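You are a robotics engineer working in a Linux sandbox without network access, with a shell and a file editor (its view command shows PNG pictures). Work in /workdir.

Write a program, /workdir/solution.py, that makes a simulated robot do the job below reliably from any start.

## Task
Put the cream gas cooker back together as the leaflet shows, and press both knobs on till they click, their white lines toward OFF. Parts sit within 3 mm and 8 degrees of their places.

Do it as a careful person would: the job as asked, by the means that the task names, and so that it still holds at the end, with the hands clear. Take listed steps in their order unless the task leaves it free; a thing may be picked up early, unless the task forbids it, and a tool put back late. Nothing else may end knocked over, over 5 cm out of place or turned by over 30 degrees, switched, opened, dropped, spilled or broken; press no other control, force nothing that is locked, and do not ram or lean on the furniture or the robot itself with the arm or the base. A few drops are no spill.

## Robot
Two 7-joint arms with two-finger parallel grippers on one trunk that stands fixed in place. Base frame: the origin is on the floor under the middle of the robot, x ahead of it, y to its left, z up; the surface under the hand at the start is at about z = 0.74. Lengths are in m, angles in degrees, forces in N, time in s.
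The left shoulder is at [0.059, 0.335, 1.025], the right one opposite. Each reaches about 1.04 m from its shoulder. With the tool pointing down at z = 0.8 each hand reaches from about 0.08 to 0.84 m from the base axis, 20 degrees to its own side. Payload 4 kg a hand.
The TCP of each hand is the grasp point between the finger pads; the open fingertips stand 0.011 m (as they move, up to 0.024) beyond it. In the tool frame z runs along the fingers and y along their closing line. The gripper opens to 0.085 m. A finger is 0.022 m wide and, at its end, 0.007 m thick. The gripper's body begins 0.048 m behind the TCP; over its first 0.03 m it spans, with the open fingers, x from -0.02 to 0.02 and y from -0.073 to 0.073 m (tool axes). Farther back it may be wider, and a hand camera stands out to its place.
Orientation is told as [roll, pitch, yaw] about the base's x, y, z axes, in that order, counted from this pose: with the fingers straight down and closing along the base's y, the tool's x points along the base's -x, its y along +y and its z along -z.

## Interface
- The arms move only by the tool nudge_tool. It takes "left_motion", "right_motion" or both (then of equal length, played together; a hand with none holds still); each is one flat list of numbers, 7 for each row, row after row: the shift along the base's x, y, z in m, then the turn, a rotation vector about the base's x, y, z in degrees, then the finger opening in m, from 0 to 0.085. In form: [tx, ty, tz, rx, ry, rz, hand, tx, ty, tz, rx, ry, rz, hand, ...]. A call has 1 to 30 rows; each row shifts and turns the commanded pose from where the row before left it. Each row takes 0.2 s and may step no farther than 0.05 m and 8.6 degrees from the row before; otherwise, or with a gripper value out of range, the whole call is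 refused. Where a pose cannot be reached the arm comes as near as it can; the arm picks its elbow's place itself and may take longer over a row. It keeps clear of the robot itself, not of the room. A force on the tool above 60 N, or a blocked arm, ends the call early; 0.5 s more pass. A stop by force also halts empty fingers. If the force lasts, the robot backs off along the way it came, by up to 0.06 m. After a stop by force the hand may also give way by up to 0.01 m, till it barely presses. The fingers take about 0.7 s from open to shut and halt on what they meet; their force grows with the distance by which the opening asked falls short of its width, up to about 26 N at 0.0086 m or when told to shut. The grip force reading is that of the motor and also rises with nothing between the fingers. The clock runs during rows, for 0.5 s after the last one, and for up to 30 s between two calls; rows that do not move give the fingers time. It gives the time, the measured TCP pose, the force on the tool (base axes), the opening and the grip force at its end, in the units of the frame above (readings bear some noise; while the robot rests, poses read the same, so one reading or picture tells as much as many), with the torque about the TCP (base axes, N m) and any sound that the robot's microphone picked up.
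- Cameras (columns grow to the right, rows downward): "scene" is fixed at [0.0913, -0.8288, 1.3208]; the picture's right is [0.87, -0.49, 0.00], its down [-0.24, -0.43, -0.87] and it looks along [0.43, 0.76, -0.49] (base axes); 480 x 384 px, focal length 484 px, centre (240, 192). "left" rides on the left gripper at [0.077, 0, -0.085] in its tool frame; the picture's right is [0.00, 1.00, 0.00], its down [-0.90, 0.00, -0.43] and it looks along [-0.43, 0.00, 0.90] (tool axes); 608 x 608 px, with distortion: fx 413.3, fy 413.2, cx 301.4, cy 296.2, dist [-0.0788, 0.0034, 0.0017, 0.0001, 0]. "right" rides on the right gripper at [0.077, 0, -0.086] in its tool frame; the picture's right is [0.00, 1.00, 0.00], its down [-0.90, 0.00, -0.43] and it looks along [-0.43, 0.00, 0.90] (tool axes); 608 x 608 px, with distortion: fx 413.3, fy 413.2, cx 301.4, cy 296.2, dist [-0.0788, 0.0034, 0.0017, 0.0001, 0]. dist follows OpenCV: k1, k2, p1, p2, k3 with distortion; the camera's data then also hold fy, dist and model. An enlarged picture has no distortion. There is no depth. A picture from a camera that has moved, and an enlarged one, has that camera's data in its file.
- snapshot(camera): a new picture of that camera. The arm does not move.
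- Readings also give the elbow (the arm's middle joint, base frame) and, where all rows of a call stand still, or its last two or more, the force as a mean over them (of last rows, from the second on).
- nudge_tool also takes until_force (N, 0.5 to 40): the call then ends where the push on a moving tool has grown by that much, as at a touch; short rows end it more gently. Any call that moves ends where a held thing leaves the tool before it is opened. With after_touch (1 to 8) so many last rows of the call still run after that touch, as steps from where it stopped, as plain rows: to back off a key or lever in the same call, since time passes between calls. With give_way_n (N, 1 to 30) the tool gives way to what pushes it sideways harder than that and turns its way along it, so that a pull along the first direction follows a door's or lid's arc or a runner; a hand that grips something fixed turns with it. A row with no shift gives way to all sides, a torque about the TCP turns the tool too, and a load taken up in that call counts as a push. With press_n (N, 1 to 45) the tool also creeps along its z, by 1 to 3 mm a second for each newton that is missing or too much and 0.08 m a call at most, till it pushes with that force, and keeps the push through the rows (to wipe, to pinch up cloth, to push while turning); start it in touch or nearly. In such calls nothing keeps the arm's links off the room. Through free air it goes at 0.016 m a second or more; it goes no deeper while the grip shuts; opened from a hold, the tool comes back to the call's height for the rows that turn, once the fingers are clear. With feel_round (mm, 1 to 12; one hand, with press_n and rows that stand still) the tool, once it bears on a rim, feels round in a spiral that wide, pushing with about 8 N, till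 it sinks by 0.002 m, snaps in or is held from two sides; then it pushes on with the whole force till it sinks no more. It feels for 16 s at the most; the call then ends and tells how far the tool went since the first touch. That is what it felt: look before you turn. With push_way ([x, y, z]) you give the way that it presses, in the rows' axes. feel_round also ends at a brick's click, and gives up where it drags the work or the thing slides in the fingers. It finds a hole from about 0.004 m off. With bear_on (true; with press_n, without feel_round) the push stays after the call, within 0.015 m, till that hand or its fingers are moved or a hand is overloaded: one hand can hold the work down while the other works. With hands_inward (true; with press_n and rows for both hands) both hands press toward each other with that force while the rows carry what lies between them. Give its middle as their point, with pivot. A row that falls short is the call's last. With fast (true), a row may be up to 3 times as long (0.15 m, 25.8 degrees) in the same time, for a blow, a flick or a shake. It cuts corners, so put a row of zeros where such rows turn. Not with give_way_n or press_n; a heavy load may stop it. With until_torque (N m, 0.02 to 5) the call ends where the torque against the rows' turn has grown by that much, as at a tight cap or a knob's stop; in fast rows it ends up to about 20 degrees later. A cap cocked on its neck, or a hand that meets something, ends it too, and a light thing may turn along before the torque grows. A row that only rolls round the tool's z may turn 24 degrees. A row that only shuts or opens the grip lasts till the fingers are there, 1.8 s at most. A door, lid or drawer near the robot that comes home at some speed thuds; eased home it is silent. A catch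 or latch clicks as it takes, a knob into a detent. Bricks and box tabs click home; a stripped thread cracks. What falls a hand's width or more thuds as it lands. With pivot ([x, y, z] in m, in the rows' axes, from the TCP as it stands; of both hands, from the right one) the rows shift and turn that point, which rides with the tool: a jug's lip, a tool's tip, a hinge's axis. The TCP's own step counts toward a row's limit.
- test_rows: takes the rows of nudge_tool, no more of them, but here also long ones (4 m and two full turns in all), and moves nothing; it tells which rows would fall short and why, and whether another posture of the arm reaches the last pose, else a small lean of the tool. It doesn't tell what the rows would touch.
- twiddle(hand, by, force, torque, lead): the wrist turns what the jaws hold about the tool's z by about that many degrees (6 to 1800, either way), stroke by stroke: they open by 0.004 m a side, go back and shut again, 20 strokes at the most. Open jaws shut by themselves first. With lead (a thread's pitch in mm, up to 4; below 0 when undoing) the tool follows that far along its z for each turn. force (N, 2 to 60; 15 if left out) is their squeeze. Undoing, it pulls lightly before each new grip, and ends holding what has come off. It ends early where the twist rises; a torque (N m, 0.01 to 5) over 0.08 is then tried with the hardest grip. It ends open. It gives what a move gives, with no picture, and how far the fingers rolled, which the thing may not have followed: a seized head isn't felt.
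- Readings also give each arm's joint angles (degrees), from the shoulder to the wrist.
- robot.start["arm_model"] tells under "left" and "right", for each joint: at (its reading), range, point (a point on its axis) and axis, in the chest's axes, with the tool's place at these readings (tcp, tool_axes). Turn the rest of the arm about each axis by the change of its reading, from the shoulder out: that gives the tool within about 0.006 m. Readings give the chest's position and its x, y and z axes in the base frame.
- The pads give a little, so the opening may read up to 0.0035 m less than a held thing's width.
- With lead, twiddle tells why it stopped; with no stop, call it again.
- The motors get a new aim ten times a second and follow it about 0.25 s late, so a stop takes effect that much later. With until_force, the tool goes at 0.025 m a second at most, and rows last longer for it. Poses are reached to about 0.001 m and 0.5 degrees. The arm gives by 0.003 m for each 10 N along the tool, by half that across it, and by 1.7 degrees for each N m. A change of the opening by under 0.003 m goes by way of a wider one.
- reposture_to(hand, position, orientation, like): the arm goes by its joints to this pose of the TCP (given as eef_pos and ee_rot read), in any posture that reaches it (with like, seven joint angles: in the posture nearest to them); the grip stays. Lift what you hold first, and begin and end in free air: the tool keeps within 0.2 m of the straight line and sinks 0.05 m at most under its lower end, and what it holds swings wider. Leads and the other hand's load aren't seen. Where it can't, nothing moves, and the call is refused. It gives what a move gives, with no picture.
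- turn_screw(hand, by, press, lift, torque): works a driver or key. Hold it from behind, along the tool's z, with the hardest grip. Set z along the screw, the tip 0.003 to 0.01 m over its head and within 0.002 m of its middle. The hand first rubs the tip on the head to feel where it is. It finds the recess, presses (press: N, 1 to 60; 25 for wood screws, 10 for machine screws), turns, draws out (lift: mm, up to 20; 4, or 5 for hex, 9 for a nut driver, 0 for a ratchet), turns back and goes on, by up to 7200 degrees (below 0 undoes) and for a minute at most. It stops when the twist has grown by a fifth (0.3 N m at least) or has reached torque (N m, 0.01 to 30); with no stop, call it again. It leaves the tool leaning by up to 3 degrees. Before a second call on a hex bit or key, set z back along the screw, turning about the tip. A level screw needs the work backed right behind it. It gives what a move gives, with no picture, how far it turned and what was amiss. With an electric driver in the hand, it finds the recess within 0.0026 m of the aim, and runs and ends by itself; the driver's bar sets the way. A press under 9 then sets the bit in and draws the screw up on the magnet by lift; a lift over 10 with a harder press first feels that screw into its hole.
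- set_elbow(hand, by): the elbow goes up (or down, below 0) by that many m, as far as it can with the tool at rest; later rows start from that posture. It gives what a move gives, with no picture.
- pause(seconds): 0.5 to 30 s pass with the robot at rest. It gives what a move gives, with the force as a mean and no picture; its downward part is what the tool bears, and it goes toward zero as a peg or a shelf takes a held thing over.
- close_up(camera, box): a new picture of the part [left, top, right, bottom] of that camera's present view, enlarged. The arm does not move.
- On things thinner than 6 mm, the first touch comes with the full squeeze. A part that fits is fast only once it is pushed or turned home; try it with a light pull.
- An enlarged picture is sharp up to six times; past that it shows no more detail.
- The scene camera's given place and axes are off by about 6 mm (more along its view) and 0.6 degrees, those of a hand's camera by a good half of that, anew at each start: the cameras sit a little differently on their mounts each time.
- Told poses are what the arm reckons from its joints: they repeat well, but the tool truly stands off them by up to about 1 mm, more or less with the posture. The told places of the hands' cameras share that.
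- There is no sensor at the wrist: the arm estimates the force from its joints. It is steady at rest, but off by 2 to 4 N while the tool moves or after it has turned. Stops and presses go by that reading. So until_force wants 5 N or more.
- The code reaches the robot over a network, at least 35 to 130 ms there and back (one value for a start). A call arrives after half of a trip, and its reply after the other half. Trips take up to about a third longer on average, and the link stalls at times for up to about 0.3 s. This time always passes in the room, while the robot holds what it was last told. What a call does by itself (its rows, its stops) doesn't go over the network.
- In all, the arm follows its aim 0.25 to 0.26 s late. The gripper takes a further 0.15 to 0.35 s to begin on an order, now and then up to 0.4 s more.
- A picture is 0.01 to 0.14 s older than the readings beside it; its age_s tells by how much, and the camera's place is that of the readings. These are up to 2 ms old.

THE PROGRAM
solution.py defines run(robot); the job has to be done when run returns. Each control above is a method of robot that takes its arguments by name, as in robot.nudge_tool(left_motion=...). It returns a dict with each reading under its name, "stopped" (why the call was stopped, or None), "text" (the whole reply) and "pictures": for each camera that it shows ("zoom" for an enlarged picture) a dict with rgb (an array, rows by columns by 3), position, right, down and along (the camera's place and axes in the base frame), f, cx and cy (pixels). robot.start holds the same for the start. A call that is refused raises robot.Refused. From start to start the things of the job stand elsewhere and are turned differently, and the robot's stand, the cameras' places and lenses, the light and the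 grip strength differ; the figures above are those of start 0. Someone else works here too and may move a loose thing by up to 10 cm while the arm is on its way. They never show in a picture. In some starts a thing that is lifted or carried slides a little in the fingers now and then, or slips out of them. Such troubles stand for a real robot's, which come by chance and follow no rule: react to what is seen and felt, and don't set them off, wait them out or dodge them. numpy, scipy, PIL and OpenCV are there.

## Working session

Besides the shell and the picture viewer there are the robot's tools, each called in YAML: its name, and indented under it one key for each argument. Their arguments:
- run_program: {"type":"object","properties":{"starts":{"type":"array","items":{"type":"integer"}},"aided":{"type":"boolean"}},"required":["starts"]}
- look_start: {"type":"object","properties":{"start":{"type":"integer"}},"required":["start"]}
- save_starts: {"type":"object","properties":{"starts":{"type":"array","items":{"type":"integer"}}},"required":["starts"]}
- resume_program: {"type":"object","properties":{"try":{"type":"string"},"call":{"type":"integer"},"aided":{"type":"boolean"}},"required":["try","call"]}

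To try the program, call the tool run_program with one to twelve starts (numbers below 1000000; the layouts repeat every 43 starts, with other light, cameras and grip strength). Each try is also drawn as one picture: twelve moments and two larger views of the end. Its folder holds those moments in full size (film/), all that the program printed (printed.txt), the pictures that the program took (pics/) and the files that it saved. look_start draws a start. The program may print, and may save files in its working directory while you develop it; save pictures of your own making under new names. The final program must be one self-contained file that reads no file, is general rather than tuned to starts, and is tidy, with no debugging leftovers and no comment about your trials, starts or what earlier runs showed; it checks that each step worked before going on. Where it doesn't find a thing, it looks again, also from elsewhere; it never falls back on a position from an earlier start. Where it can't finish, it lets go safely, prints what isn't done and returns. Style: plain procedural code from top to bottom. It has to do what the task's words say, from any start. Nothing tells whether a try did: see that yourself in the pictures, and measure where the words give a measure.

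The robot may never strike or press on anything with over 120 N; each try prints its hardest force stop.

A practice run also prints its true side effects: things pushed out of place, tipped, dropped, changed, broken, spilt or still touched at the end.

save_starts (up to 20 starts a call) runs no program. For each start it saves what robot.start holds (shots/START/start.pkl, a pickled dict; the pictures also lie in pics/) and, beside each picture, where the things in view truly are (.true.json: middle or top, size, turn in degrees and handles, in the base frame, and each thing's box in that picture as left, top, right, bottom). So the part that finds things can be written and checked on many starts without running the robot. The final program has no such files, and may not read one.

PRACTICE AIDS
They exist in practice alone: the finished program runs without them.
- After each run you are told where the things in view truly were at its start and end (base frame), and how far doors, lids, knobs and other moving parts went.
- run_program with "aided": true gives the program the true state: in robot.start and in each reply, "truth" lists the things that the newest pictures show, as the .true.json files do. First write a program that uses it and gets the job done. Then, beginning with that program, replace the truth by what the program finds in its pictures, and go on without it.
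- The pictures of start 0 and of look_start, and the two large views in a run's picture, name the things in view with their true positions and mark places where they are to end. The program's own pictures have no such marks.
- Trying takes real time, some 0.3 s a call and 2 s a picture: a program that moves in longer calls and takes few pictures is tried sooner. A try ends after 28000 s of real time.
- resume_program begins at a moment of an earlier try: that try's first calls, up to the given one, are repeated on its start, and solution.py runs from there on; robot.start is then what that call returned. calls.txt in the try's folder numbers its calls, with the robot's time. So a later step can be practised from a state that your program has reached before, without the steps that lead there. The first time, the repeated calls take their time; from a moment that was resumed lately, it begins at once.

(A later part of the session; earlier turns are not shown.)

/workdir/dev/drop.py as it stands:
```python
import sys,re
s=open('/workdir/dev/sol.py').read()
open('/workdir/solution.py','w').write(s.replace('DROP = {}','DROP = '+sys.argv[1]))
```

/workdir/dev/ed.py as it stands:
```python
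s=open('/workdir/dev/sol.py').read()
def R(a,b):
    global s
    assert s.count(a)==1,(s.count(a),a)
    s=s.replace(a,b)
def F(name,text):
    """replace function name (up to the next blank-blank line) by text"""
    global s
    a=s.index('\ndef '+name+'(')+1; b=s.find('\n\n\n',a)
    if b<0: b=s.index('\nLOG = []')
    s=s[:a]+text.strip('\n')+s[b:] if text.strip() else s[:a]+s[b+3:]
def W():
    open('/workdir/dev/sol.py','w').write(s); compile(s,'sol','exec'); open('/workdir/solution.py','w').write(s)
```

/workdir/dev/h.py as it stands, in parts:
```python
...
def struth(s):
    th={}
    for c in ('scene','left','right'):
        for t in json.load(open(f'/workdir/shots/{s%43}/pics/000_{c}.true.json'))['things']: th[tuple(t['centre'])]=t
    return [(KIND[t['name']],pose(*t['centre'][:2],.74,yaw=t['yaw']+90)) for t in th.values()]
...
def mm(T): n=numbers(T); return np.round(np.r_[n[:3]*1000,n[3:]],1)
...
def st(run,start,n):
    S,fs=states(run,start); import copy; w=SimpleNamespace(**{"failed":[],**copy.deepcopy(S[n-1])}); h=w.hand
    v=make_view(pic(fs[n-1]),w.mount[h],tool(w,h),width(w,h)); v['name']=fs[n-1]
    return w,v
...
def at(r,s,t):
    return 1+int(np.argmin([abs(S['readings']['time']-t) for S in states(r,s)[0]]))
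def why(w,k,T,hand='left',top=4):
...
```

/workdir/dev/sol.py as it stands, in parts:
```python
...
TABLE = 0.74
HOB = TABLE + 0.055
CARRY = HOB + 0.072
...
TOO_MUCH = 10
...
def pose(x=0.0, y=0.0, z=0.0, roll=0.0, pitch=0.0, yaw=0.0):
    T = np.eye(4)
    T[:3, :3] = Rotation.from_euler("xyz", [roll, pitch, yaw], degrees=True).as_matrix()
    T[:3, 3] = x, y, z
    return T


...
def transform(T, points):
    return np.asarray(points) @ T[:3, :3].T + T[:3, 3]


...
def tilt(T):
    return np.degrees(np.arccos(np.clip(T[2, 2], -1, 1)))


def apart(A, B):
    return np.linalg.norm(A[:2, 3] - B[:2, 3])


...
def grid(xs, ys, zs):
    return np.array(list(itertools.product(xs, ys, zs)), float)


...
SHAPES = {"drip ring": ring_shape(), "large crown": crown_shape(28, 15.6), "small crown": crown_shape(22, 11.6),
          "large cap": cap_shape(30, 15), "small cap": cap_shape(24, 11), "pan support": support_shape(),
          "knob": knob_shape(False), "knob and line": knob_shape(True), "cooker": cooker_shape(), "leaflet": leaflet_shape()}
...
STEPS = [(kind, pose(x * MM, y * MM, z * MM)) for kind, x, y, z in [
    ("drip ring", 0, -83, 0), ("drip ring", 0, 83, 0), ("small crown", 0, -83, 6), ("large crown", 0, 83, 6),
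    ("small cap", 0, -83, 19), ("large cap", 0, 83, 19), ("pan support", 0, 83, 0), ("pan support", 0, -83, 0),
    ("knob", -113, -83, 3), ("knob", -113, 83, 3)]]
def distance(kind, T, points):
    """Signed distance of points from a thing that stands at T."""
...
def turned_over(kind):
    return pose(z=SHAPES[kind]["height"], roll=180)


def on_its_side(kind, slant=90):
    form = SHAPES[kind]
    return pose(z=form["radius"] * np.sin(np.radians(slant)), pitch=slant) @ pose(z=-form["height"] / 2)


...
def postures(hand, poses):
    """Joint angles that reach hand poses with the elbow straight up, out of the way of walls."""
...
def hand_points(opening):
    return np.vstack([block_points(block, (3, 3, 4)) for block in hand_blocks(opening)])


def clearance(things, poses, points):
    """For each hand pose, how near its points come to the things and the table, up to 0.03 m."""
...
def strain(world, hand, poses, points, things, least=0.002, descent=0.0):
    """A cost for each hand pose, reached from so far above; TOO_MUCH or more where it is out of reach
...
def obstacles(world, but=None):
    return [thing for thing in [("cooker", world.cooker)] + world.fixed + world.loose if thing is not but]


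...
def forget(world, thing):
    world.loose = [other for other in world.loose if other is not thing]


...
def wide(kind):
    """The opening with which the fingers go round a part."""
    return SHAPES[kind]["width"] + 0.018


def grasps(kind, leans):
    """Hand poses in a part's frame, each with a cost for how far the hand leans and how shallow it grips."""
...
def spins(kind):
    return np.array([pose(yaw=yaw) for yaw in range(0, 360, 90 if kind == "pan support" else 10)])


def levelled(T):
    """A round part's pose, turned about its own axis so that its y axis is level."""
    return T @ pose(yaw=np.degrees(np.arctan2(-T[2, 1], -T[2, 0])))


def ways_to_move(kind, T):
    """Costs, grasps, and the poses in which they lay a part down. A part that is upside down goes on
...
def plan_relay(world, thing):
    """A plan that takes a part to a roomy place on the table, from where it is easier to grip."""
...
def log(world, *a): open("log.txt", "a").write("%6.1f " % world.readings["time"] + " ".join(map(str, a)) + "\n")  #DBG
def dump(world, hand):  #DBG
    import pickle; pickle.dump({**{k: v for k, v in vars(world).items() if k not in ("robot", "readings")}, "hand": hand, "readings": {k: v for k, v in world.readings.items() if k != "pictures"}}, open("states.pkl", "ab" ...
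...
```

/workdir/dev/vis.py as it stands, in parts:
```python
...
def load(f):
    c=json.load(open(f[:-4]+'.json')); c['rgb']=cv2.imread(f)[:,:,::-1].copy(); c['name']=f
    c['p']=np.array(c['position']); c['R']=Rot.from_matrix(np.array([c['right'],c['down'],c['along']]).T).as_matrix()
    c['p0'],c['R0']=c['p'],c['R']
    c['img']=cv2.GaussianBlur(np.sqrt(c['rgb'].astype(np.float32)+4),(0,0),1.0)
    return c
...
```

run_program:
  starts: [12,19,21,22,23,24]

```text
start 12: the program ran to its end; ended at 761 s after 294 calls; force stops 0; side effects: none; picture: runs/018_start12/film.png
truly, at the start (base frame, m): steel drip ring middle [0.552, 0.24, 0.749], turned -67.0 degrees; large brass burner crown middle [0.576, -0.417, 0.75], turned 176.0 degrees; large black burner cap middle [0.633, 0.442, 0.748], turned -106.0 degrees; iron pan support middle [0.759, 0.257, 0.765], turned -106.0 degrees; steel drip ring middle [0.536, -0.245, 0.749], turned -118.0 degrees; small brass burner crown middle [0.549, 0.382, 0.75], turned 157.0 degrees; small black burner cap middle [0.676, -0.418, 0.748], turned 171.0 degrees; iron pan support middle [0.726, -0.264, 0.765], turned -23.0 degrees; green cooker knob middle [0.815, 0.4, 0.751], turned 0.0 degrees; green cooker knob middle [0.763, -0.436, 0.751], turned 40.0 degrees
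truly, at the end (base frame, m): steel drip ring middle [0.69, 0.082, 0.804], turned -126.0 degrees; large brass burner crown middle [0.69, 0.083, 0.811], turned -95.0 degrees; large black burner cap middle [0.69, 0.082, 0.822], turned -135.0 degrees; iron pan support middle [0.69, 0.083, 0.82], turned 180.0 degrees; steel drip ring middle [0.689, -0.082, 0.804], turned -59.0 degrees; small brass burner crown middle [0.69, -0.084, 0.811], turned 177.0 degrees; small black burner cap middle [0.689, -0.083, 0.822], turned -160.0 degrees; iron pan support middle [0.689, -0.083, 0.82], turned 0.0 degrees; green cooker knob middle [0.845, 0.424, 0.751], turned -178.0 degrees; green cooker knob middle [0.577, -0.083, 0.809], turned -90.0 degrees
Not done: left knob

start 19: the program ran to its end; ended at 512 s after 246 calls; force stops 0; side effects: none; picture: runs/018_start19/film.png
truly, at the start (base frame, m): steel drip ring middle [0.469, 0.291, 0.749], turned -170.0 degrees; large brass burner crown middle [0.525, -0.326, 0.75], turned 179.0 degrees; large black burner cap middle [0.55, 0.487, 0.748], turned 85.0 degrees; iron pan support middle [0.684, 0.336, 0.765], turned -104.0 degrees; steel drip ring middle [0.451, -0.197, 0.749], turned -62.0 degrees; small brass burner crown middle [0.406, 0.409, 0.75], turned -72.0 degrees; small black burner cap middle [0.615, -0.36, 0.748], turned 63.0 degrees; iron pan support middle [0.697, -0.239, 0.765], turned 180.0 degrees; green cooker knob middle [0.456, -0.345, 0.751], turned 164.0 degrees
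truly, at the end (base frame, m): steel drip ring middle [0.591, 0.133, 0.804], turned -180.0 degrees; large brass burner crown middle [0.59, 0.133, 0.811], turned 175.0 degrees; large black burner cap middle [0.59, 0.132, 0.822], turned 51.0 degrees; iron pan support middle [0.591, 0.133, 0.82], turned -90.0 degrees; steel drip ring middle [0.59, -0.033, 0.804], turned 17.0 degrees; small brass burner crown middle [0.591, -0.033, 0.811], turned -112.0 degrees; small black burner cap middle [0.59, -0.033, 0.822], turned 94.0 degrees; iron pan support middle [0.589, -0.032, 0.82], turned 180.0 degrees; green cooker knob middle [0.477, 0.133, 0.809], turned -90.0 degrees; green cooker knob middle [0.477, -0.033, 0.809], turned -90.0 degrees

start 21: the program ran to its end; ended at 443 s after 205 calls; force stops 0; side effects: none; picture: runs/018_start21/film.png
truly, at the start (base frame, m): steel drip ring middle [0.496, 0.255, 0.749], turned -105.0 degrees; large brass burner crown middle [0.517, -0.379, 0.75], turned 54.0 degrees; large black burner cap middle [0.626, 0.376, 0.748], turned 55.0 degrees; iron pan support middle [0.694, 0.243, 0.765], turned 87.0 degrees; steel drip ring middle [0.522, -0.241, 0.749], turned 59.0 degrees; small brass burner crown middle [0.469, 0.4, 0.75], turned -171.0 degrees; small black burner cap middle [0.697, -0.418, 0.748], turned -62.0 degrees; iron pan support middle [0.731, -0.258, 0.765], turned -69.0 degrees; green cooker knob middle [0.814, 0.422, 0.751], turned 109.0 degrees; green cooker knob middle [0.875, -0.268, 0.751], turned -14.0 degrees
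truly, at the end (base frame, m): steel drip ring middle [0.64, 0.083, 0.804], turned 180.0 degrees; large brass burner crown middle [0.64, 0.083, 0.811], turned 17.0 degrees; large black burner cap middle [0.641, 0.083, 0.822], turned 35.0 degrees; iron pan support middle [0.64, 0.083, 0.82], turned 90.0 degrees; steel drip ring middle [0.64, -0.083, 0.804], turned 118.0 degrees; small brass burner crown middle [0.64, -0.083, 0.811], turned -141.0 degrees; small black burner cap middle [0.641, -0.083, 0.822], turned -30.0 degrees; iron pan support middle [0.641, -0.083, 0.82], turned -90.0 degrees; green cooker knob middle [0.527, 0.083, 0.809], turned -90.0 degrees; green cooker knob middle [0.527, -0.083, 0.809], turned -91.0 degrees

start 22: the program ran to its end; ended at 435 s after 198 calls; force stops 0; side effects: none; picture: runs/018_start22/film.png
truly, at the start (base frame, m): steel drip ring middle [0.537, 0.281, 0.749], turned -95.0 degrees; large brass burner crown middle [0.574, -0.391, 0.75], turned -141.0 degrees; large black burner cap middle [0.661, 0.434, 0.748], turned 128.0 degrees; iron pan support middle [0.748, 0.274, 0.765], turned 155.0 degrees; steel drip ring middle [0.553, -0.259, 0.749], turned -13.0 degrees; small brass burner crown middle [0.556, 0.431, 0.75], turned 145.0 degrees; small black burner cap middle [0.479, -0.427, 0.748], turned -23.0 degrees; iron pan support middle [0.744, -0.27, 0.765], turned -68.0 degrees; green cooker knob middle [0.792, 0.409, 0.751], turned -12.0 degrees; green cooker knob middle [0.665, -0.409, 0.751], turned -171.0 degrees
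truly, at the end (base frame, m): steel drip ring middle [0.69, 0.083, 0.804], turned -162.0 degrees; large brass burner crown middle [0.69, 0.082, 0.811], turned -129.0 degrees; large black burner cap middle [0.691, 0.083, 0.822], turned 97.0 degrees; iron pan support middle [0.69, 0.083, 0.82], turned 90.0 degrees; steel drip ring middle [0.689, -0.083, 0.804], turned 46.0 degrees; small brass burner crown middle [0.69, -0.083, 0.811], turned 58.0 degrees; small black burner cap middle [0.689, -0.083, 0.822], turned -3.0 degrees; iron pan support middle [0.69, -0.083, 0.82], turned 0.0 degrees; green cooker knob middle [0.577, 0.083, 0.809], turned -90.0 degrees; green cooker knob middle [0.577, -0.083, 0.809], turned -90.0 degrees

start 23: the program ran to its end; ended at 418 s after 202 calls; force stops 0; side effects: none; picture: runs/018_start23/film.png
truly, at the start (base frame, m): steel drip ring middle [0.433, 0.29, 0.749], turned -86.0 degrees; large brass burner crown middle [0.572, -0.442, 0.75], turned -95.0 degrees; large black burner cap middle [0.513, 0.443, 0.748], turned -94.0 degrees; iron pan support middle [0.622, 0.287, 0.765], turned 108.0 degrees; steel drip ring middle [0.49, -0.305, 0.749], turned -89.0 degrees; small brass burner crown middle [0.411, 0.133, 0.75], turned 56.0 degrees; small black burner cap middle [0.458, -0.424, 0.748], turned 134.0 degrees; iron pan support middle [0.65, -0.272, 0.765], turned 0.0 degrees; green cooker knob middle [0.718, 0.419, 0.751], turned -58.0 degrees; green cooker knob middle [0.363, -0.318, 0.751], turned -87.0 degrees
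truly, at the end (base frame, m): steel drip ring middle [0.59, 0.084, 0.804], turned -57.0 degrees; large brass burner crown middle [0.59, 0.083, 0.811], turned -53.0 degrees; large black burner cap middle [0.59, 0.082, 0.822], turned -126.0 degrees; iron pan support middle [0.59, 0.082, 0.82], turned 90.0 degrees; steel drip ring middle [0.59, -0.083, 0.804], turned -11.0 degrees; small brass burner crown middle [0.589, -0.083, 0.811], turned 106.0 degrees; small black burner cap middle [0.589, -0.083, 0.822], turned 153.0 degrees; iron pan support middle [0.591, -0.083, 0.82], turned 0.0 degrees; green cooker knob middle [0.477, 0.083, 0.809], turned -90.0 degrees; green cooker knob middle [0.477, -0.083, 0.809], turned -91.0 degrees

start 24: the program ran to its end; ended at 494 s after 222 calls; force stops 0; side effects: none; picture: runs/018_start24/film.png
truly, at the start (base frame, m): steel drip ring middle [0.547, 0.285, 0.749], turned -91.0 degrees; large brass burner crown middle [0.534, -0.399, 0.75], turned -151.0 degrees; large black burner cap middle [0.627, 0.436, 0.748], turned 2.0 degrees; iron pan support middle [0.751, 0.25, 0.765], turned -99.0 degrees; steel drip ring middle [0.588, -0.278, 0.749], turned -173.0 degrees; small brass burner crown middle [0.526, 0.434, 0.75], turned 148.0 degrees; small black burner cap middle [0.641, -0.394, 0.748], turned -49.0 degrees; iron pan support middle [0.787, -0.299, 0.765], turned -77.0 degrees; green cooker knob middle [0.724, 0.423, 0.751], turned -179.0 degrees; green cooker knob middle [0.81, -0.448, 0.751], turned 6.0 degrees
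truly, at the end (base frame, m): steel drip ring middle [0.69, 0.083, 0.804], turned -150.0 degrees; large brass burner crown middle [0.69, 0.083, 0.811], turned -67.0 degrees; large black burner cap middle [0.69, 0.083, 0.822], turned -28.0 degrees; iron pan support middle [0.691, 0.082, 0.82], turned -180.0 degrees; steel drip ring middle [0.69, -0.082, 0.804], turned -122.0 degrees; small brass burner crown middle [0.69, -0.083, 0.811], turned 66.0 degrees; small black burner cap middle [0.69, -0.082, 0.822], turned -18.0 degrees; iron pan support middle [0.691, -0.083, 0.82], turned 0.0 degrees; green cooker knob middle [0.577, 0.083, 0.809], turned -90.0 degrees; green cooker knob middle [0.577, -0.083, 0.809], turned -90.0 degrees
```

```bash
cd /workdir/dev; python3 sm.py 18 18 | uniq | cut -c1-160
```

```text
== 018_start22 plans 10 pics 48 search 2 
 385.0   PRESS [577.0 -83.0 825.9 0.3 0.8 -20.3] [-2.1, -2.7, 7.3] ['snap']
 425.7   PRESS [574.4 85.7 827.9 0.3 11.4 138.9] [-3.5, 0.8, 3.3] ['snap']
== 018_start21 plans 12 pics 51 search 2 
 311.5   GONE pan support [732.5 -258.7 740 0 0 21.1]
 311.5   NEW pan support [674.2 -283.9 740 0 0 22.4]
 319.3   GONE pan support [674.2 -283.9 740 0 0 22.4]
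 319.3   NEW pan support [658.2 -291.4 740 0 0 22.5]
 385.3   HELD knob [-1.1 -0.1 0.2 -0.2 -0.1 5.3] 0.98 0.82
== 018_start19 plans 13 pics 62 search 11 
 158.5   | stopped in row 7 (left hand): the held thing left the tool; the commanded pose is now the measured one [527.2 283.2 891.5 9.7 0.2 83.4]
 163.8   NEW drip ring [485.4 289.1 740 0 0 0]
 423.4 PLAN knob [691.1 54.7 740 0 0 62.6] 10 True
 423.4 PLAN knob [691.1 54.7 740 0 0 62.6] 4.31 False left [695.6 54.9 778.6 0 0 2.6] [511.5 333.8 778.6 0 0 90]
 472.2   NEW knob [512.9 329.5 740 0 0 152.5]
== 018_start24 plans 13 pics 54 search 3 
 335.3   | stopped in row 7 (right hand): the held thing left the tool; the commanded pose is now the measured one [750.5 -307.3 908.9 0.1 12.0 -167.8]
 341.1   NEW pan support [783.5 -299.0 740 0 0 11.8]
 388.3 !! wrong width
 396.4   GONE knob [811.0 -446.8 740 0 0 95.1]
 396.4   NEW knob [884.3 -393.6 740 0 0 93.6]
 435.1   PRESS [577.2 -74.4 827.3 0.6 31.8 89.5] [-1.4, -0.7, 5.6] ['snap']
== 018_start23 plans 10 pics 50 search 4 
== 018_start12 plans 100 pics 89 search 19 Not done: left knob;
 178.9   | heard: thud
 178.9   | stopped in row 7 (left hand): the held thing left the tool; the commanded pose is now the measured one [546.7 383.4 894.9 -0.2 12.3 149.2]
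 185.5   NEW small crown [546.3 372.4 740 0 0 -0.1]
 205.0   | heard: thud
 206.1   | stopped (left hand): the held thing left the tool; the commanded pose is now the measured one [545.3 373.3 895.7 -0.1 11.9 139.8]
 206.1   at left [687.4 -81.5 895.2 0 12.0 139.8] J [-11  28   0 100 -13  44  60] FAILED [545.3 373.3 895.7 -0.1 11.9 139.8]
 212.0   NEW small crown [549.3 374.8 740 0 0 2.8]
 475.6   | stopped in row 7 (left hand): the held thing left the tool; the commanded pose is now the measured one [811.4 395.5 897.3 0.1 22.0 -129.6]
 491.5 !! stray knob [845.0 423.8 761.5 -177.8 0.4 6.6] 178 0.94 -1.0
 500.7 !! stray knob [844.8 423.9 761.9 -178.7 0.1 7.2] 179 0.93 -0.4
 500.7 PLAN knob [844.8 423.9 761.9 -178.7 0.1 7.2] 10 False
 515.8 !! stray knob [844.9 423.6 761.7 -178.1 -0.7 -1.6] 178 0.94 -0.7
 525.1 !! stray knob [844.5 423.8 761.8 -179.0 -2.1 -3.0] 178 0.95 -0.8
 525.1 PLAN knob [844.5 423.8 761.8 -179.0 -2.1 -3.0] 10 False
 540.4 !! stray knob [844.6 423.6 762.3 -178.3 -1.3 -0.7] 178 0.92 -0.2
 549.5 !! stray knob [844.8 424.2 761.7 179.9 -1.5 1.6] 179 0.92 -0.6
 549.5 PLAN knob [844.8 424.2 761.7 179.9 -1.5 1.6] 10 False
 564.8 !! stray knob [844.7 423.7 762.5 -178.4 -0.2 -10.4] 178 0.94 0.1
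 573.9 !! stray knob [845.0 423.9 762.0 -179.1 0.4 -15.1] 179 0.95 -0.2
 573.9 PLAN knob [845.0 423.9 762.0 -179.1 0.4 -15.1] 10 False
 589.2 !! stray knob [845.3 424.0 761.4 -178.8 -0.2 1.8] 179 0.93 -0.9
 598.4 !! stray knob [844.8 423.6 762.0 -177.9 -0.9 -1.6] 178 0.95 -0.5
 598.4 PLAN knob [844.8 423.6 762.0 -177.9 -0.9 -1.6] 10 False
 613.8 !! stray knob [844.5 423.5 762.3 -177.1 -1.0 -6.6] 177 0.92 -0.4
 623.0 !! stray knob [844.7 423.8 762.0 -178.4 -1.0 -10.6] 178 0.94 -0.5
 623.0 PLAN knob [844.7 423.8 762.0 -178.4 -1.0 -10.6] 10 False
 639.0 !! stray knob [845.5 424.3 761.2 -179.2 0.6 3.8] 179 0.87 -1.0
 648.2 !! stray knob [845.0 423.9 761.9 -179.0 -0.6 4.3] 179 0.93 -0.4
 648.2 PLAN knob [845.0 423.9 761.9 -179.0 -0.6 4.3] 10 False
 664.2 !! stray knob [844.9 423.8 762.1 -178.2 -0.5 -5.8] 178 0.89 -0.3
 673.5 !! stray knob [844.9 424.0 761.7 -178.6 -1.1 -10.5] 178 0.92 -0.7
 673.5 PLAN knob [844.9 424.0 761.7 -178.6 -1.1 -10.5] 10 False
 689.9 !! stray knob [844.4 423.5 762.7 -178.0 -1.1 -7.2] 178 0.91 0.2
 699.1 !! stray knob [844.8 424.0 762.0 -179.3 -1.2 -7.0] 179 0.91 -0.3
 699.1 PLAN knob [844.8 424.0 762.0 -179.3 -1.2 -7.0] 10 False
 714.9 !! stray knob [845.1 424.0 761.7 -178.7 0.4 -9.0] 179 0.88 -0.6
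 724.0 !! stray knob [844.9 424.1 761.8 -179.0 -0.4 -11.2] 179 0.95 -0.4
 724.0 PLAN knob [844.9 424.1 761.8 -179.0 -0.4 -11.2] 10 False
 740.1 !! stray knob [845.4 424.1 761.0 -179.1 0.4 -4.9] 179 0.89 -1.2
 749.5 !! stray knob [845.0 423.9 761.6 -179.1 0 -9.0] 179 0.92 -0.6
 749.5 PLAN knob [845.0 423.9 761.6 -179.1 0 -9.0] 10 False
```

```bash
cd /workdir/dev; cat > t8.py <<'E'
from h import *
def give_tab(w,kind,place,hand='left'):
    points=hand_points(wide(kind)); points = np.vstack([points, points[points[:, 2] < 0.02] + (0, 0, 0.006)])
    for cost,grasp,rest in ways_to_move(kind,pose(roll=180))[:6]:
        ends=place@spins(kind)@rest
        def c(P): return strain(w,hand,P,points,obstacles(w),descent=max(CARRY+.025-P[0,2,3],.07))
        a=c(ends@grasp); b=c(ends@next(grasps(kind,[-45]))[1])
        print(round(cost,2),round(tilt((ends@grasp)[0])),'clr',clearance([],ends[:1]@grasp,points)*1e3,'\n  give',np.int32(np.minimum(a,99)))
    print('  next',np.int32(np.minimum(b,99)))
w,v=st(18,12,at(18,12,500.7)); w.loose=[]
why(w,'knob',pose(.8448,.4239,.7619,-178.7,0.1,7.2),top=8)
give_tab(w,'knob',pose(.53,.3,.74))
E
python3 t8.py
```

```text
    0.73 [  1.2 -22.6  41.1] [14.81  8.64 16.43 27.25 30.    0.    0.18]
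    1.0 [  1.  -31.   61.1] [ 8.81  2.49 11.03 27.19 30.    0.    0.7 ]
    1.27 [  1.1 -39.   60.9] [14.57 11.67 15.95 26.37 30.    0.    0.05]
    1.5 [  1.2 -46.   60.7] [17.67 16.62 18.87 25.49 30.    0.    0.  ]
    2.73 [  1.2 -22.6  41.1] [14.6   8.62 15.98 30.   30.    0.    0.18]
    3.23 [  1.1 -22.8  51.2] [ 9.67  1.87 11.73 30.   30.    0.    0.77]
    3.23 [  1.2 -22.6  41.1] [13.37  7.02 14.86 30.   30.    0.    0.28]
    1.73 [  2.  -51.5  -9.9] [-2.89  6.51 -4.05  5.37 30.   27.93 20.  ]
0.73 68 clr [-0.5] 
  give [20 20 20 20 20 20 20 13 17 33 30 32 20 20 20 20 20 20 20 20 20 20 20 20 20 99 99 99 99 99 20 20 20 20 20 20]
1.0 60 clr [18.51] 
  give [20 20 20 20 20 20  1  0 16 29 24 21 20 20 20 20 20 20 20 20 20 20 20 20 99 99 99 99 99 99 20 20 20 20 20 20]
1.27 52 clr [19.6] 
  give [20 20 20  6 20 20  0  0 17 15 14 13 17 20 20 20 20 20 20 20 20 20 20 91 99 99 99 99 99 99 99 20 20 20 20 20]
1.5 45 clr [21.51] 
  give [20 20 20 20 20  0  0  0  1  1  1  0  1  1  0 20 20 20 20 20 20 20 11 51 99 99 99 99 99 99 99 20 20 20 20 20]
1.73 38 clr [24.3] 
  give [20 20 20 20  0  0  0  0  0  0  0  0  0  0  0  0  1 20 20 20  0  0  0 18 46 68 75 64 74 87 94 76 20 20 20 20]
1.93 32 clr [27.35] 
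  give [20 20 20  0  0  0  0  0  0  0  0  0  0  0  0  0  1 20 20 20  0  0  0  2 13 24 26 23 32 40 49 62 45  1 20 20]
  next [20 20 20 20 11 51 99 99 99 99 99 99 99 20 20 20 20 20 20 20 20 20 20  0  0  0  1  1  1  0  1  1  0 20 20 20]
```

```bash
cd /workdir/dev; cat > e.py <<'E'
from ed import *
F('plan_move','''
def plan_move(world, thing, places, keep_yaw=False):
    """The easiest way to take a loose part to one of some places: the hand, its poses at both ends and
    the part's new pose; None if there is none. A part is best laid on its side so that it can be stood up next."""
    kind, T = thing
    things, points = obstacles(world, thing), hand_points(wide(kind))
    points = np.vstack([points, points[points[:, 2] < 0.02] + (0, 0, 0.006)])
    starts = (levelled(T) if tilt(T) > 35 and kind != "pan support" else T) @ spins(kind)
    bases = np.concatenate([place @ spins(kind) for place in places])

    def costs(hand, poses):
        return (strain(world, hand, poses, points, things, descent=max(CARRY + 0.025 - poses[0, 2, 3], 0.07))
                + abs(postures(hand, poses)[:, 6] - 90) / 900 + 0.3 * (0.5 - SIDE[hand] * poses[:, 1, 3])
                + 4 * abs(poses[:, 2, 1]) * (kind != "drip ring"))

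    ways, onward = ways_to_move(kind, T), 0
    if tilt(ways[-1][2]) > 85:
        onward = np.min([cost + costs(hand, bases @ on_its_side(kind, 98) @ grasp)
                         for hand in SIDE for cost, grasp in grasps(kind, (-45, -52))], 0) - 1.5
        onward = np.minimum(onward, 3 if tilt(T) > 125 else TOO_MUCH)
    least, plan = TOO_MUCH, None
    for (cost, grasp, rest), hand in itertools.product(ways, SIDE):
        if cost >= least:
            continue
        take = cost + costs(hand, starts @ grasp)
        for failed in world.failed:
            take += 3 * (np.linalg.norm((starts @ grasp - failed) * (1, 1, 1, 100), axis=(1, 2)) < 0.8)
        if take.min() >= least:
            continue
        ends = bases @ rest
        give = costs(hand, ends @ grasp) + onward * (tilt(rest) > 85) + np.arange(len(ends)) // len(starts) / 10
        i, j = [(take + give).argmin()] * 2 if keep_yaw else (take.argmin(), give.argmin())
        if take[i] + give[j] < least:
            least, plan = take[i] + give[j], (hand, starts[i] @ grasp, ends[j] @ grasp, ends[j])
    log(world, "PLAN", kind, mm(thing[1]), round(least, 2), places[0][2, 3] > 0.75, *([plan[0], mm(plan[1]), mm(plan[2])] if plan else []))  #DBG
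    return plan
''')
F('plan_relay','''
def roomy_places(world, thing):
    """Free places on the table, the best first, where a part can be set down and gripped anew."""
    spots = transform(world.cooker, grid(np.arange(-0.16, 0.19, 0.02), np.arange(-0.38, 0.39, 0.02), [TABLE - HOB]))
    room = np.min([distance(kind, T, spots) if kind in ("cooker", "leaflet") else
                   np.linalg.norm(spots - T[:3, 3], axis=1) - SHAPES[kind]["radius"]
                   for kind, T in obstacles(world, thing)], 0) - SHAPES[thing[0]]["radius"]
    merit = np.minimum(room, 0.08) - 0.1 * abs(spots[:, 0] - 0.58) - 0.1 * np.linalg.norm(spots - thing[1][:3, 3], axis=1)
    places = []
    for i in np.argsort(-merit):
        if not places or (room[i] > 0.005 and all(apart(pose(*spots[i]), T) > 0.07 for T in places)):
            places.append(pose(*spots[i]))
    return places[:10]
''')
R('plan_move(world, thing, world.cooker @ seat, kind == "knob")','plan_move(world, thing, [world.cooker @ seat], kind == "knob")')
R('plan = direct or plan_relay(world, thing)','plan = direct or plan_move(world, thing, roomy_places(world, thing))')
W()
E
python3 e.py; cat > t8.py <<'E'
from h import *
def chain(w,kind,T,others=()):
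    t=time.time()
    for n in range(5):
        w.loose=[(kind,T)]+list(others); th=w.loose[0]
        seat=[s for k,s in w.steps if k==kind][0]
        if tilt(T)<35 and plan_move(w,th,[w.cooker@seat],kind=='knob'): print('OK',n,round(time.time()-t)); return n
        p=plan_move(w,th,roomy_places(w,th))
        if not p: print('FAIL',n,kind,mm(T)); return -1
        T=p[3]
        if 60<tilt(T)<80: T=pose(*T[:2,3],.74)
if __name__=='__main__':
  w,v=st(18,12,at(18,12,500.7)); chain(w,'knob',pose(.8448,.4239,.7619,-178.7,0.1,7.2))
  w,v=st(17,18,at(17,18,441.2)); chain(w,'knob',pose(.4289,.1879,.7615,179.9,2))
  chain(w,'knob',pose(.4925,.3168,.7572,-100.2,-2.9,-59.6))
E
python3 t8.py
```

```text
PLAN knob [844.8 423.9 761.9 -178.7 0.1 7.2] 4.43 False left [840.0 417.6 769.7 1.2 -30.8 51.0] [591.7 361.1 763.8 0.0 60.0 -90.0]
PLAN knob [591.7 369.0 756.0 0.0 90.0 90.0] 5.54 False left [591.7 380.0 771.6 0.0 -0.0 -90.0] [591.6 360.0 771.6 0.0 -0.0 90.0]
PLAN knob [591.6 371.0 756.0 0.0 90.0 -90.0] 1.66 False left [591.6 341.7 765.6 0.0 52.0 -90.0] [590.0 370.6 769.4 0.0 -38.0 80.0]
PLAN knob [591.7 380.0 740.0 0.0 -0.0 80.0] 0.27 True left [591.7 380.0 767.6 0.0 -0.0 110.0] [577.4 83.1 825.6 0.0 -0.0 29.8]
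OK 3 4
PLAN knob [428.9 187.9 761.5 179.9 2.0 0.0] 6.67 False left [428.8 195.7 769.4 -2.3 -30.0 -86.0] [602.2 362.0 763.8 0.0 60.0 -80.0]
PLAN knob [600.8 369.8 756.0 0.0 90.0 100.0] 5.6 False left [598.9 380.6 771.6 0.0 -0.0 100.0] [579.0 360.6 771.6 0.0 -0.0 -80.0]
PLAN knob [577.0 371.4 756.0 0.0 90.0 -80.0] 1.66 False left [582.1 342.5 765.6 0.0 52.0 -80.0] [578.9 371.0 769.4 0.0 -38.0 90.0]
PLAN knob [578.9 380.6 740.0 0.0 -0.0 90.0] 0.27 True left [578.9 380.6 767.6 0.0 -0.0 100.0] [426.2 83.4 825.6 0.0 -0.0 10.1]
OK 3 5
PLAN knob [492.5 316.8 757.2 -100.2 -2.9 -59.6] 5.69 False left [504.3 323.6 770.6 0.0 -10.2 -150.1] [538.9 380.5 771.6 0.0 -0.0 100.0]
PLAN knob [537.0 391.4 756.0 0.0 90.0 -80.0] 1.66 False left [542.1 362.5 765.6 0.0 52.0 -80.0] [578.9 371.0 769.4 0.0 -38.0 90.0]
PLAN knob [578.9 380.6 740.0 0.0 -0.0 90.0] 0.27 True left [578.9 380.6 767.6 0.0 -0.0 100.0] [426.2 83.4 825.6 0.0 -0.0 10.1]
OK 2 4
```

```bash
cd /workdir/dev; cat > t9.py <<'E'
from t8 import *
import sol
sol.log=lambda *a:None
C=pickle.load(open('C.pkl','rb')); print(type(C), list(C)[:2] if isinstance(C,dict) else '', C[0])
rng=np.random.default_rng(int(sys.argv[1])); res=[]; fails=[]
for it in range(70):
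    s=int(rng.integers(43)); c=C[s]; c=c if np.ndim(c)==2 else pose(c[0],c[1],HOB)
    th=[t for t in struth(s) if t[0]!='leaflet']
    n=int(rng.choice([2,3,4,5,8,9]))
    w=SimpleNamespace(cooker=c,fixed=[('leaflet',pose(c[0,3]+.3,c[1,3],TABLE))],loose=th,failed=[],steps=list(STEPS))
    L=[T for k,T in struth(s) if k=='leaflet']
    if L: w.fixed=[('leaflet',L[0]@pose(-.0965))]
    ok=True
    for k,seat in STEPS[:n+1]:
        c_=[t for t in w.loose if t[0]==k]
        if not c_: ok=False; break
        t=max(c_,key=lambda t:t[1][1,3]*seat[1,3]); forget(w,t)
        if len(w.steps)>10-n: w.fixed.append((k,c@seat)); w.steps.pop(0)
    if not ok: continue
    for _ in range(50):
        way=turned_over(k) if rng.random()<.6 or 'cap' in k else pose(yaw=rng.random()*360)@on_its_side(k,98 if k=='knob' else 90)
        T=pose(*(t[1][:2,3]+rng.normal(0,.025,2)),TABLE)@way
        P=transform(T,SHAPES[k]['edges'][:,0])
        if min(distance(*o,P).min() for o in obstacles(w))>0 and abs(P[:,1]-c[1,3]).max()<.5: break
    r=chain(w,k,T,list(w.loose)); res.append(r)
    if r is None or r<0: fails.append((s,w)); print('   layout',s,mm(c)[:2],mm(T))
print(res); pickle.dump(fails,open(f'F{sys.argv[1]}.pkl','wb'))
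E
(python3 t9.py 1 > o1.txt & python3 t9.py 2 > o2.txt; wait); grep -hv '^OK' o1.txt o2.txt
```

```text
<class 'dict'> [0, 1] [[1.   0.   0.   0.54]
 [0.   1.   0.   0.  ]
 [0.   0.   1.   0.8 ]
 [0.   0.   0.   1.  ]]
FAIL 0 knob [ 744.2 -451.9  757.4  180.    82.    57.7]
   layout 40 [640.   0.] [ 744.2 -451.9  757.4  180.    82.    57.7]
[1, 2, 1, 1, 1, 2, 3, 2, 1, 1, 1, 2, 1, 2, 3, 2, 1, -1, 1, 1, 1, 2, 1, 1, 2, 2, 1, 2, 2, 2, 2, 1, 3, 2, 1, 1, 1, 1, 2, 1, 3, 2, 1, 1, 1, 1, 2, 2, 2, 2, 2, 2, 1, 2, 1, 1, 1, 2, 1, 3, 2, 1, 2, 2, 2, 2, 3, 2, 1]
<class 'dict'> [0, 1] [[1.   0.   0.   0.54]
 [0.   1.   0.   0.  ]
 [0.   0.   1.   0.8 ]
 [0.   0.   0.   1.  ]]
FAIL 0 knob [ 723.3 -453.5  757.4  180.    82.    84. ]
   layout 40 [640.   0.] [ 723.3 -453.5  757.4  180.    82.    84. ]
[2, 1, 2, 2, 2, 1, 1, 2, 1, 1, 1, 2, 1, 3, 2, 2, 1, 1, 2, 2, 2, 1, 1, 2, 3, 2, 1, 1, 1, 1, 1, 1, 2, 2, 2, 1, 1, 3, 1, 3, 2, 3, 3, 2, 3, 2, 1, 1, -1, 2, 1, 3, 2, 3, 2, 2, 2, 1, 2, 2, 1, 3, 1, 2, 1, 2, 1, 2, 2]
```

```bash
cd /workdir/dev; python3 -c "
import cv2,numpy as np
ims=[cv2.imread(f'/workdir/shots/{s}/pics/000_scene.png') for s in (40,12,19,33)]
cv2.imwrite('t.png',np.vstack([np.hstack(ims[:2]),np.hstack(ims[2:])]))"
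```

```text
(no output)
```

View /workdir/dev/t.png

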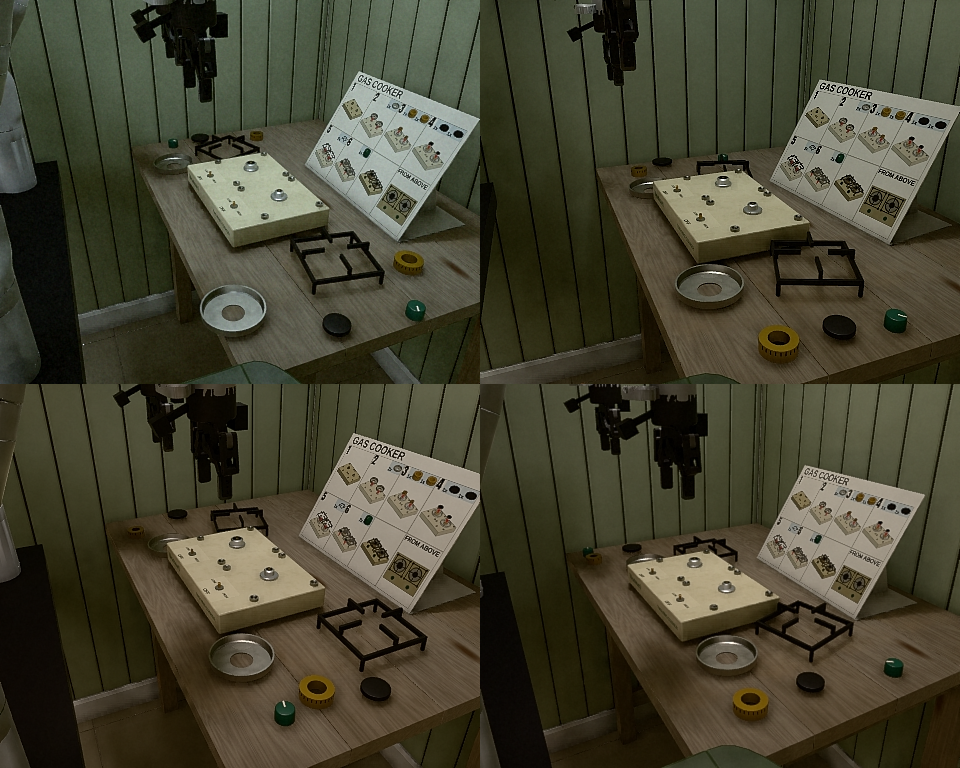

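```bash
cd /workdir/dev; cat > t10.py <<'E'
from h import *
for i in (1,2):
  for s,w in pickle.load(open(f'F{i}.pkl','rb')):
    k,T=w.loose.pop(0); print([(k,mm(T)) for k,T in w.loose]); why(w,k,T,'right',6)
E
python3 t10.py; grep -n "" /workdir/runs/018_start12/calls.txt | sed -n 225,240p | cut -c1-120
```

```text
[('knob', array([518., 436., 740.,   0.,  -0., 118.]))]
    5.0 [  9.2 -29.7 -36.9] [-0.93 13.16 -2.77  5.6  30.   24.59 20.  ]
    5.5 [  10.    -6.8 -124.9] [26.   20.79 27.07 17.47 30.   28.24 16.28]
    5.5 [  8.8 -24.7 -36. ] [ 7.47 17.47  6.81 14.77 30.   31.57 20.63]
    5.5 [ -9.7  34.6 142.2] [ -2.04   6.19 -11.37  12.18  30.    25.11  20.  ]
    5.0 [ -9.2  29.7 143.1] [-0.93 13.16 -2.77  5.6  30.   30.63 20.  ]
    5.5 [  8.3 -14.9 -34.4] [ 8.84 10.03  9.25  8.29 30.   38.8  31.28]
[('knob', array([518., 436., 740.,   0.,  -0., 118.]))]
    5.5 [ 10.   -6.8 -98.6] [34.34 29.86 35.23 17.47 30.   30.29 18.72]
    5.5 [ -8.8  24.7 170.2] [12.7  26.23 10.77 14.77 30.   58.78 70.58]
    5.5 [  8.8 -24.7  -9.8] [12.7  13.49 10.77 14.77 30.   58.78 70.58]
    5.0 [  9.2 -29.7 -10.6] [ 5.28 16.94  0.47  5.6  30.   60.05 75.49]
    5.0 [ -9.2  29.7 169.4] [ 5.28 16.94  0.47  5.6  30.   60.05 75.49]
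    5.5 [  8.3 -14.9  -8.2] [11.04  5.94  9.6   8.29 30.   63.64 83.4 ]
225:225 475.6 s nudge_tool
226:226 477.3 s nudge_tool
227:227 478.7 s nudge_tool
228:228 482.7 s reposture_to
229:229 482.8 s snapshot
230:230 491.5 s reposture_to
231:231 491.6 s snapshot
232:232 500.7 s reposture_to
233:233 500.7 s snapshot
234:234 513.3 s reposture_to
235:235 513.4 s snapshot
236:236 515.8 s reposture_to
237:237 516.0 s snapshot
238:238 525.1 s reposture_to
239:239 525.1 s snapshot
240:240 537.9 s reposture_to
```

```bash
cd /workdir/dev; cat > e.py <<'E'
from ed import *
R('for lean in (0, -15, 15) for yaw in (0, 180, 90, 270)','for lean in (0, -15, 15, -30, 30) for yaw in (0, 180, 90, 270)')
W()
E
python3 e.py; cat > t10.py <<'E'
from t8 import *
for i in (1,2):
  for s,w in pickle.load(open(f'F{i}.pkl','rb')):
    k,T=w.loose.pop(0); chain(w,k,T,w.loose)
E
python3 t10.py; python3 drop.py '{"ring":.3,"crown":.6,"cap":.6,"support":.3,"knob":1,"where":[0]}'
```

```text
PLAN knob [744.2 -451.9 757.4 180.0 82.0 57.7] 10 False
FAIL 0 knob [ 744.2 -451.9  757.4  180.    82.    57.7]
PLAN knob [723.3 -453.5 757.4 180.0 82.0 84.0] 8.3 False right [721.9 -466.5 771.3 0.0 -22.0 -96.0] [620.0 -320.0 771.6 0.0 -30.0 140.0]
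PLAN knob [628.4 -327.1 756.0 0.0 90.0 140.0] 2.09 False right [606.6 -308.8 767.0 0.0 45.0 140.0] [571.6 -312.9 768.4 0.0 -45.0 -40.0]
PLAN knob [580.0 -320.0 740.0 0.0 -0.0 -40.0] 0.29 True right [580.0 -320.0 767.6 0.0 -0.0 -70.0] [527.0 -83.0 825.6 0.0 -0.0 -30.0]
OK 2 3
```

run_program:
  starts: [17,19,25,26,27,28]
  aided: true

```text
start 17: the program ran to its end; ended at 1018 s after 478 calls; force stops 0; side effects: gh small cap was dropped, not set down; gh bowl1 was dropped, not set down; gh support1 was dropped, not set down; gh large crown was dropped, not set down; picture: runs/019_start17/film.png
truly, at the start (base frame, m): steel drip ring middle [0.512, 0.28, 0.749], turned 23.0 degrees; large brass burner crown middle [0.536, -0.412, 0.75], turned -125.0 degrees; large black burner cap middle [0.594, 0.42, 0.748], turned -90.0 degrees; iron pan support middle [0.732, 0.259, 0.765], turned -17.0 degrees; steel drip ring middle [0.537, -0.243, 0.749], turned -143.0 degrees; small brass burner crown middle [0.501, 0.405, 0.75], turned 10.0 degrees; small black burner cap middle [0.784, -0.434, 0.748], turned 61.0 degrees; iron pan support middle [0.725, -0.271, 0.765], turned -173.0 degrees; green cooker knob middle [0.813, 0.411, 0.751], turned -54.0 degrees; green cooker knob middle [0.656, -0.41, 0.751], turned 65.0 degrees
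truly, at the end (base frame, m): steel drip ring middle [0.691, 0.083, 0.804], turned 102.0 degrees; large brass burner crown middle [0.69, 0.083, 0.811], turned -141.0 degrees; large black burner cap middle [0.69, 0.083, 0.822], turned -15.0 degrees; iron pan support middle [0.69, 0.082, 0.82], turned -90.0 degrees; steel drip ring middle [0.691, -0.083, 0.804], turned 126.0 degrees; small black burner cap middle [0.69, -0.084, 0.822], turned 13.0 degrees; iron pan support middle [0.691, -0.083, 0.82], turned 180.0 degrees; green cooker knob middle [0.951, 0.478, 0.751], turned -72.0 degrees; green cooker knob middle [0.577, -0.083, 0.809], turned -91.0 degrees
Not done: left knob

start 19: the program ran to its end; ended at 1080 s after 461 calls; force stops 0; side effects: gh bowl1 was dropped, not set down; gh small crown was dropped, not set down; gh large crown was dropped, not set down; gh large cap was dropped, not set down; picture: runs/019_start19/film.png
truly, at the start (base frame, m): steel drip ring middle [0.469, 0.291, 0.749], turned -170.0 degrees; large brass burner crown middle [0.525, -0.326, 0.75], turned 179.0 degrees; large black burner cap middle [0.55, 0.487, 0.748], turned 85.0 degrees; iron pan support middle [0.684, 0.336, 0.765], turned -104.0 degrees; steel drip ring middle [0.451, -0.197, 0.749], turned -62.0 degrees; small brass burner crown middle [0.406, 0.409, 0.75], turned -72.0 degrees; small black burner cap middle [0.615, -0.36, 0.748], turned 63.0 degrees; iron pan support middle [0.697, -0.239, 0.765], turned 180.0 degrees; green cooker knob middle [0.456, -0.345, 0.751], turned 164.0 degrees
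truly, at the end (base frame, m): steel drip ring middle [0.59, 0.133, 0.804], turned -176.0 degrees; large brass burner crown middle [0.59, 0.133, 0.811], turned 167.0 degrees; large black burner cap middle [0.591, 0.133, 0.822], turned -91.0 degrees; iron pan support middle [0.591, 0.133, 0.82], turned -90.0 degrees; steel drip ring middle [0.591, -0.033, 0.804], turned -95.0 degrees; small brass burner crown middle [0.59, -0.034, 0.811], turned -111.0 degrees; small black burner cap middle [0.589, -0.034, 0.822], turned 84.0 degrees; iron pan support middle [0.59, -0.033, 0.82], turned 180.0 degrees; green cooker knob middle [0.701, 0.029, 0.751], turned -4.0 degrees; green cooker knob middle [0.477, -0.033, 0.809], turned -89.0 degrees
Not done: left knob

start 25: the program ran to its end; ended at 519 s after 244 calls; force stops 0; side effects: gh bowl1 was dropped, not set down; gh large crown was dropped, not set down; gh small crown was dropped, not set down; gh large cap was dropped, not set down; picture: runs/019_start25/film.png
truly, at the start (base frame, m): steel drip ring middle [0.441, 0.266, 0.749], turned 172.0 degrees; large brass burner crown middle [0.656, -0.424, 0.75], turned 158.0 degrees; large black burner cap middle [0.47, 0.443, 0.748], turned -17.0 degrees; iron pan support middle [0.632, 0.307, 0.765], turned -96.0 degrees; steel drip ring middle [0.368, -0.257, 0.749], turned -92.0 degrees; small brass burner crown middle [0.331, 0.089, 0.75], turned -92.0 degrees; small black burner cap middle [0.405, -0.408, 0.748], turned -127.0 degrees; iron pan support middle [0.594, -0.259, 0.765], turned -74.0 degrees; green cooker knob middle [0.339, 0.35, 0.751], turned -73.0 degrees; green cooker knob middle [0.498, -0.414, 0.751],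 turned 111.0 degrees
truly, at the end (base frame, m): steel drip ring middle [0.541, 0.083, 0.804], turned 151.0 degrees; large brass burner crown middle [0.54, 0.082, 0.811], turned -151.0 degrees; large black burner cap middle [0.539, 0.387, 0.748], turned 127.0 degrees; iron pan support middle [0.634, 0.306, 0.765], turned -97.0 degrees; steel drip ring middle [0.54, -0.083, 0.804], turned -66.0 degrees; small brass burner crown middle [0.54, -0.083, 0.811], turned -129.0 degrees; small black burner cap middle [0.54, -0.082, 0.822], turned -60.0 degrees; iron pan support middle [0.594, -0.259, 0.765], turned -74.0 degrees; green cooker knob middle [0.339, 0.35, 0.751], turned -73.0 degrees; green cooker knob middle [0.498, -0.414, 0.751], turned 111.0 degrees
Not done: left large cap, left pan support, right pan support, right knob, left knob

start 26: the program ran to its end; ended at 809 s after 383 calls; force stops 0; side effects: none; picture: runs/019_start26/film.png
truly, at the start (base frame, m): steel drip ring middle [0.546, 0.248, 0.749], turned 165.0 degrees; large brass burner crown middle [0.527, -0.411, 0.75], turned 148.0 degrees; large black burner cap middle [0.584, 0.443, 0.748], turned 22.0 degrees; iron pan support middle [0.729, 0.263, 0.765], turned -69.0 degrees; steel drip ring middle [0.497, -0.267, 0.749], turned 173.0 degrees; small brass burner crown middle [0.447, 0.408, 0.75], turned -50.0 degrees; small black burner cap middle [0.818, -0.323, 0.748], turned -108.0 degrees; iron pan support middle [0.678, -0.262, 0.765], turned -78.0 degrees; green cooker knob middle [0.782, 0.397, 0.751], turned -21.0 degrees; green cooker knob middle [0.445, -0.404, 0.751], turned -178.0 degrees
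truly, at the end (base frame, m): steel drip ring middle [0.64, 0.083, 0.804], turned -142.0 degrees; large brass burner crown middle [0.641, 0.083, 0.811], turned 102.0 degrees; large black burner cap middle [0.641, 0.083, 0.822], turned -99.0 degrees; iron pan support middle [0.64, 0.084, 0.82], turned -90.0 degrees; steel drip ring middle [0.64, -0.083, 0.804], turned 165.0 degrees; small brass burner crown middle [0.641, -0.083, 0.811], turned -150.0 degrees; small black burner cap middle [0.641, -0.082, 0.822], turned -19.0 degrees; iron pan support middle [0.64, -0.083, 0.82], turned -90.0 degrees; green cooker knob middle [0.527, 0.083, 0.809], turned -90.0 degrees; green cooker knob middle [0.527, -0.083, 0.809], turned -90.0 degrees

start 27: the program ran to its end; ended at 1963 s after 922 calls; force stops 0; side effects: gh knob1 on the floor; gh small crown was dropped, not set down; gh large crown was dropped, not set down; gh support1 was dropped, not set down; picture: runs/019_start27/film.png
truly, at the start (base frame, m): steel drip ring middle [0.52, 0.228, 0.749], turned 136.0 degrees; large brass burner crown middle [0.498, -0.391, 0.75], turned -21.0 degrees; large black burner cap middle [0.631, 0.422, 0.748], turned -83.0 degrees; iron pan support middle [0.72, 0.267, 0.765], turned -94.0 degrees; steel drip ring middle [0.518, -0.27, 0.749], turned -91.0 degrees; small brass burner crown middle [0.494, 0.365, 0.75], turned 83.0 degrees; small black burner cap middle [0.735, -0.208, 0.748], turned -158.0 degrees; iron pan support middle [0.707, -0.361, 0.765], turned 15.0 degrees; green cooker knob middle [0.737, 0.414, 0.751], turned -53.0 degrees; green cooker knob middle [0.484, -0.467, 0.751], turned -85.0 degrees
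truly, at the end (base frame, m): steel drip ring middle [0.641, 0.083, 0.804], turned -169.0 degrees; large brass burner crown middle [0.64, 0.083, 0.811], turned -62.0 degrees; large black burner cap middle [0.641, 0.083, 0.822], turned -125.0 degrees; iron pan support middle [0.641, 0.083, 0.82], turned -90.0 degrees; steel drip ring middle [0.64, -0.083, 0.804], turned -149.0 degrees; small brass burner crown middle [0.64, -0.083, 0.811], turned 126.0 degrees; small black burner cap middle [0.64, -0.083, 0.822], turned -12.0 degrees; iron pan support middle [0.64, -0.083, 0.82], turned 90.0 degrees; green cooker knob middle [0.527, -0.083, 0.809], turned -89.0 degrees; green cooker knob middle [0.93, -1.015, 0.016], turned -160.0 degrees
Not done: left knob

start 28: the program ran to its end; ended at 545 s after 236 calls; force stops 0; side effects: gh small cap was dropped, not set down; gh small crown was dropped, not set down; gh large crown was dropped, not set down; picture: runs/019_start28/film.png
truly, at the start (base frame, m): steel drip ring middle [0.474, 0.288, 0.749], turned -147.0 degrees; large brass burner crown middle [0.408, -0.083, 0.75], turned 152.0 degrees; large black burner cap middle [0.522, 0.445, 0.748], turned 31.0 degrees; iron pan support middle [0.686, 0.342, 0.765], turned 82.0 degrees; steel drip ring middle [0.454, -0.235, 0.749], turned -41.0 degrees; small brass burner crown middle [0.434, 0.464, 0.75], turned 47.0 degrees; small black burner cap middle [0.739, -0.116, 0.748], turned 41.0 degrees; iron pan support middle [0.637, -0.266, 0.765], turned -94.0 degrees; green cooker knob middle [0.677, 0.478, 0.751], turned 43.0 degrees; green cooker knob middle [0.455, -0.386, 0.751], turned -162.0 degrees
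truly, at the end (base frame, m): steel drip ring middle [0.59, 0.132, 0.804], turned 148.0 degrees; large brass burner crown middle [0.59, 0.133, 0.811], turned -131.0 degrees; large black burner cap middle [0.522, 0.445, 0.748], turned 31.0 degrees; iron pan support middle [0.686, 0.342, 0.765], turned 82.0 degrees; steel drip ring middle [0.591, -0.033, 0.804], turned -81.0 degrees; small brass burner crown middle [0.59, -0.033, 0.811], turned 4.0 degrees; small black burner cap middle [0.716, -0.119, 0.748], turned 149.0 degrees; iron pan support middle [0.637, -0.266, 0.765], turned -94.0 degrees; green cooker knob middle [0.677, 0.478, 0.751], turned 43.0 degrees; green cooker knob middle [0.455, -0.386, 0.751], turned -162.0 degrees
Not done: right small cap, left large cap, left pan support, right pan support, right knob, left knob
```

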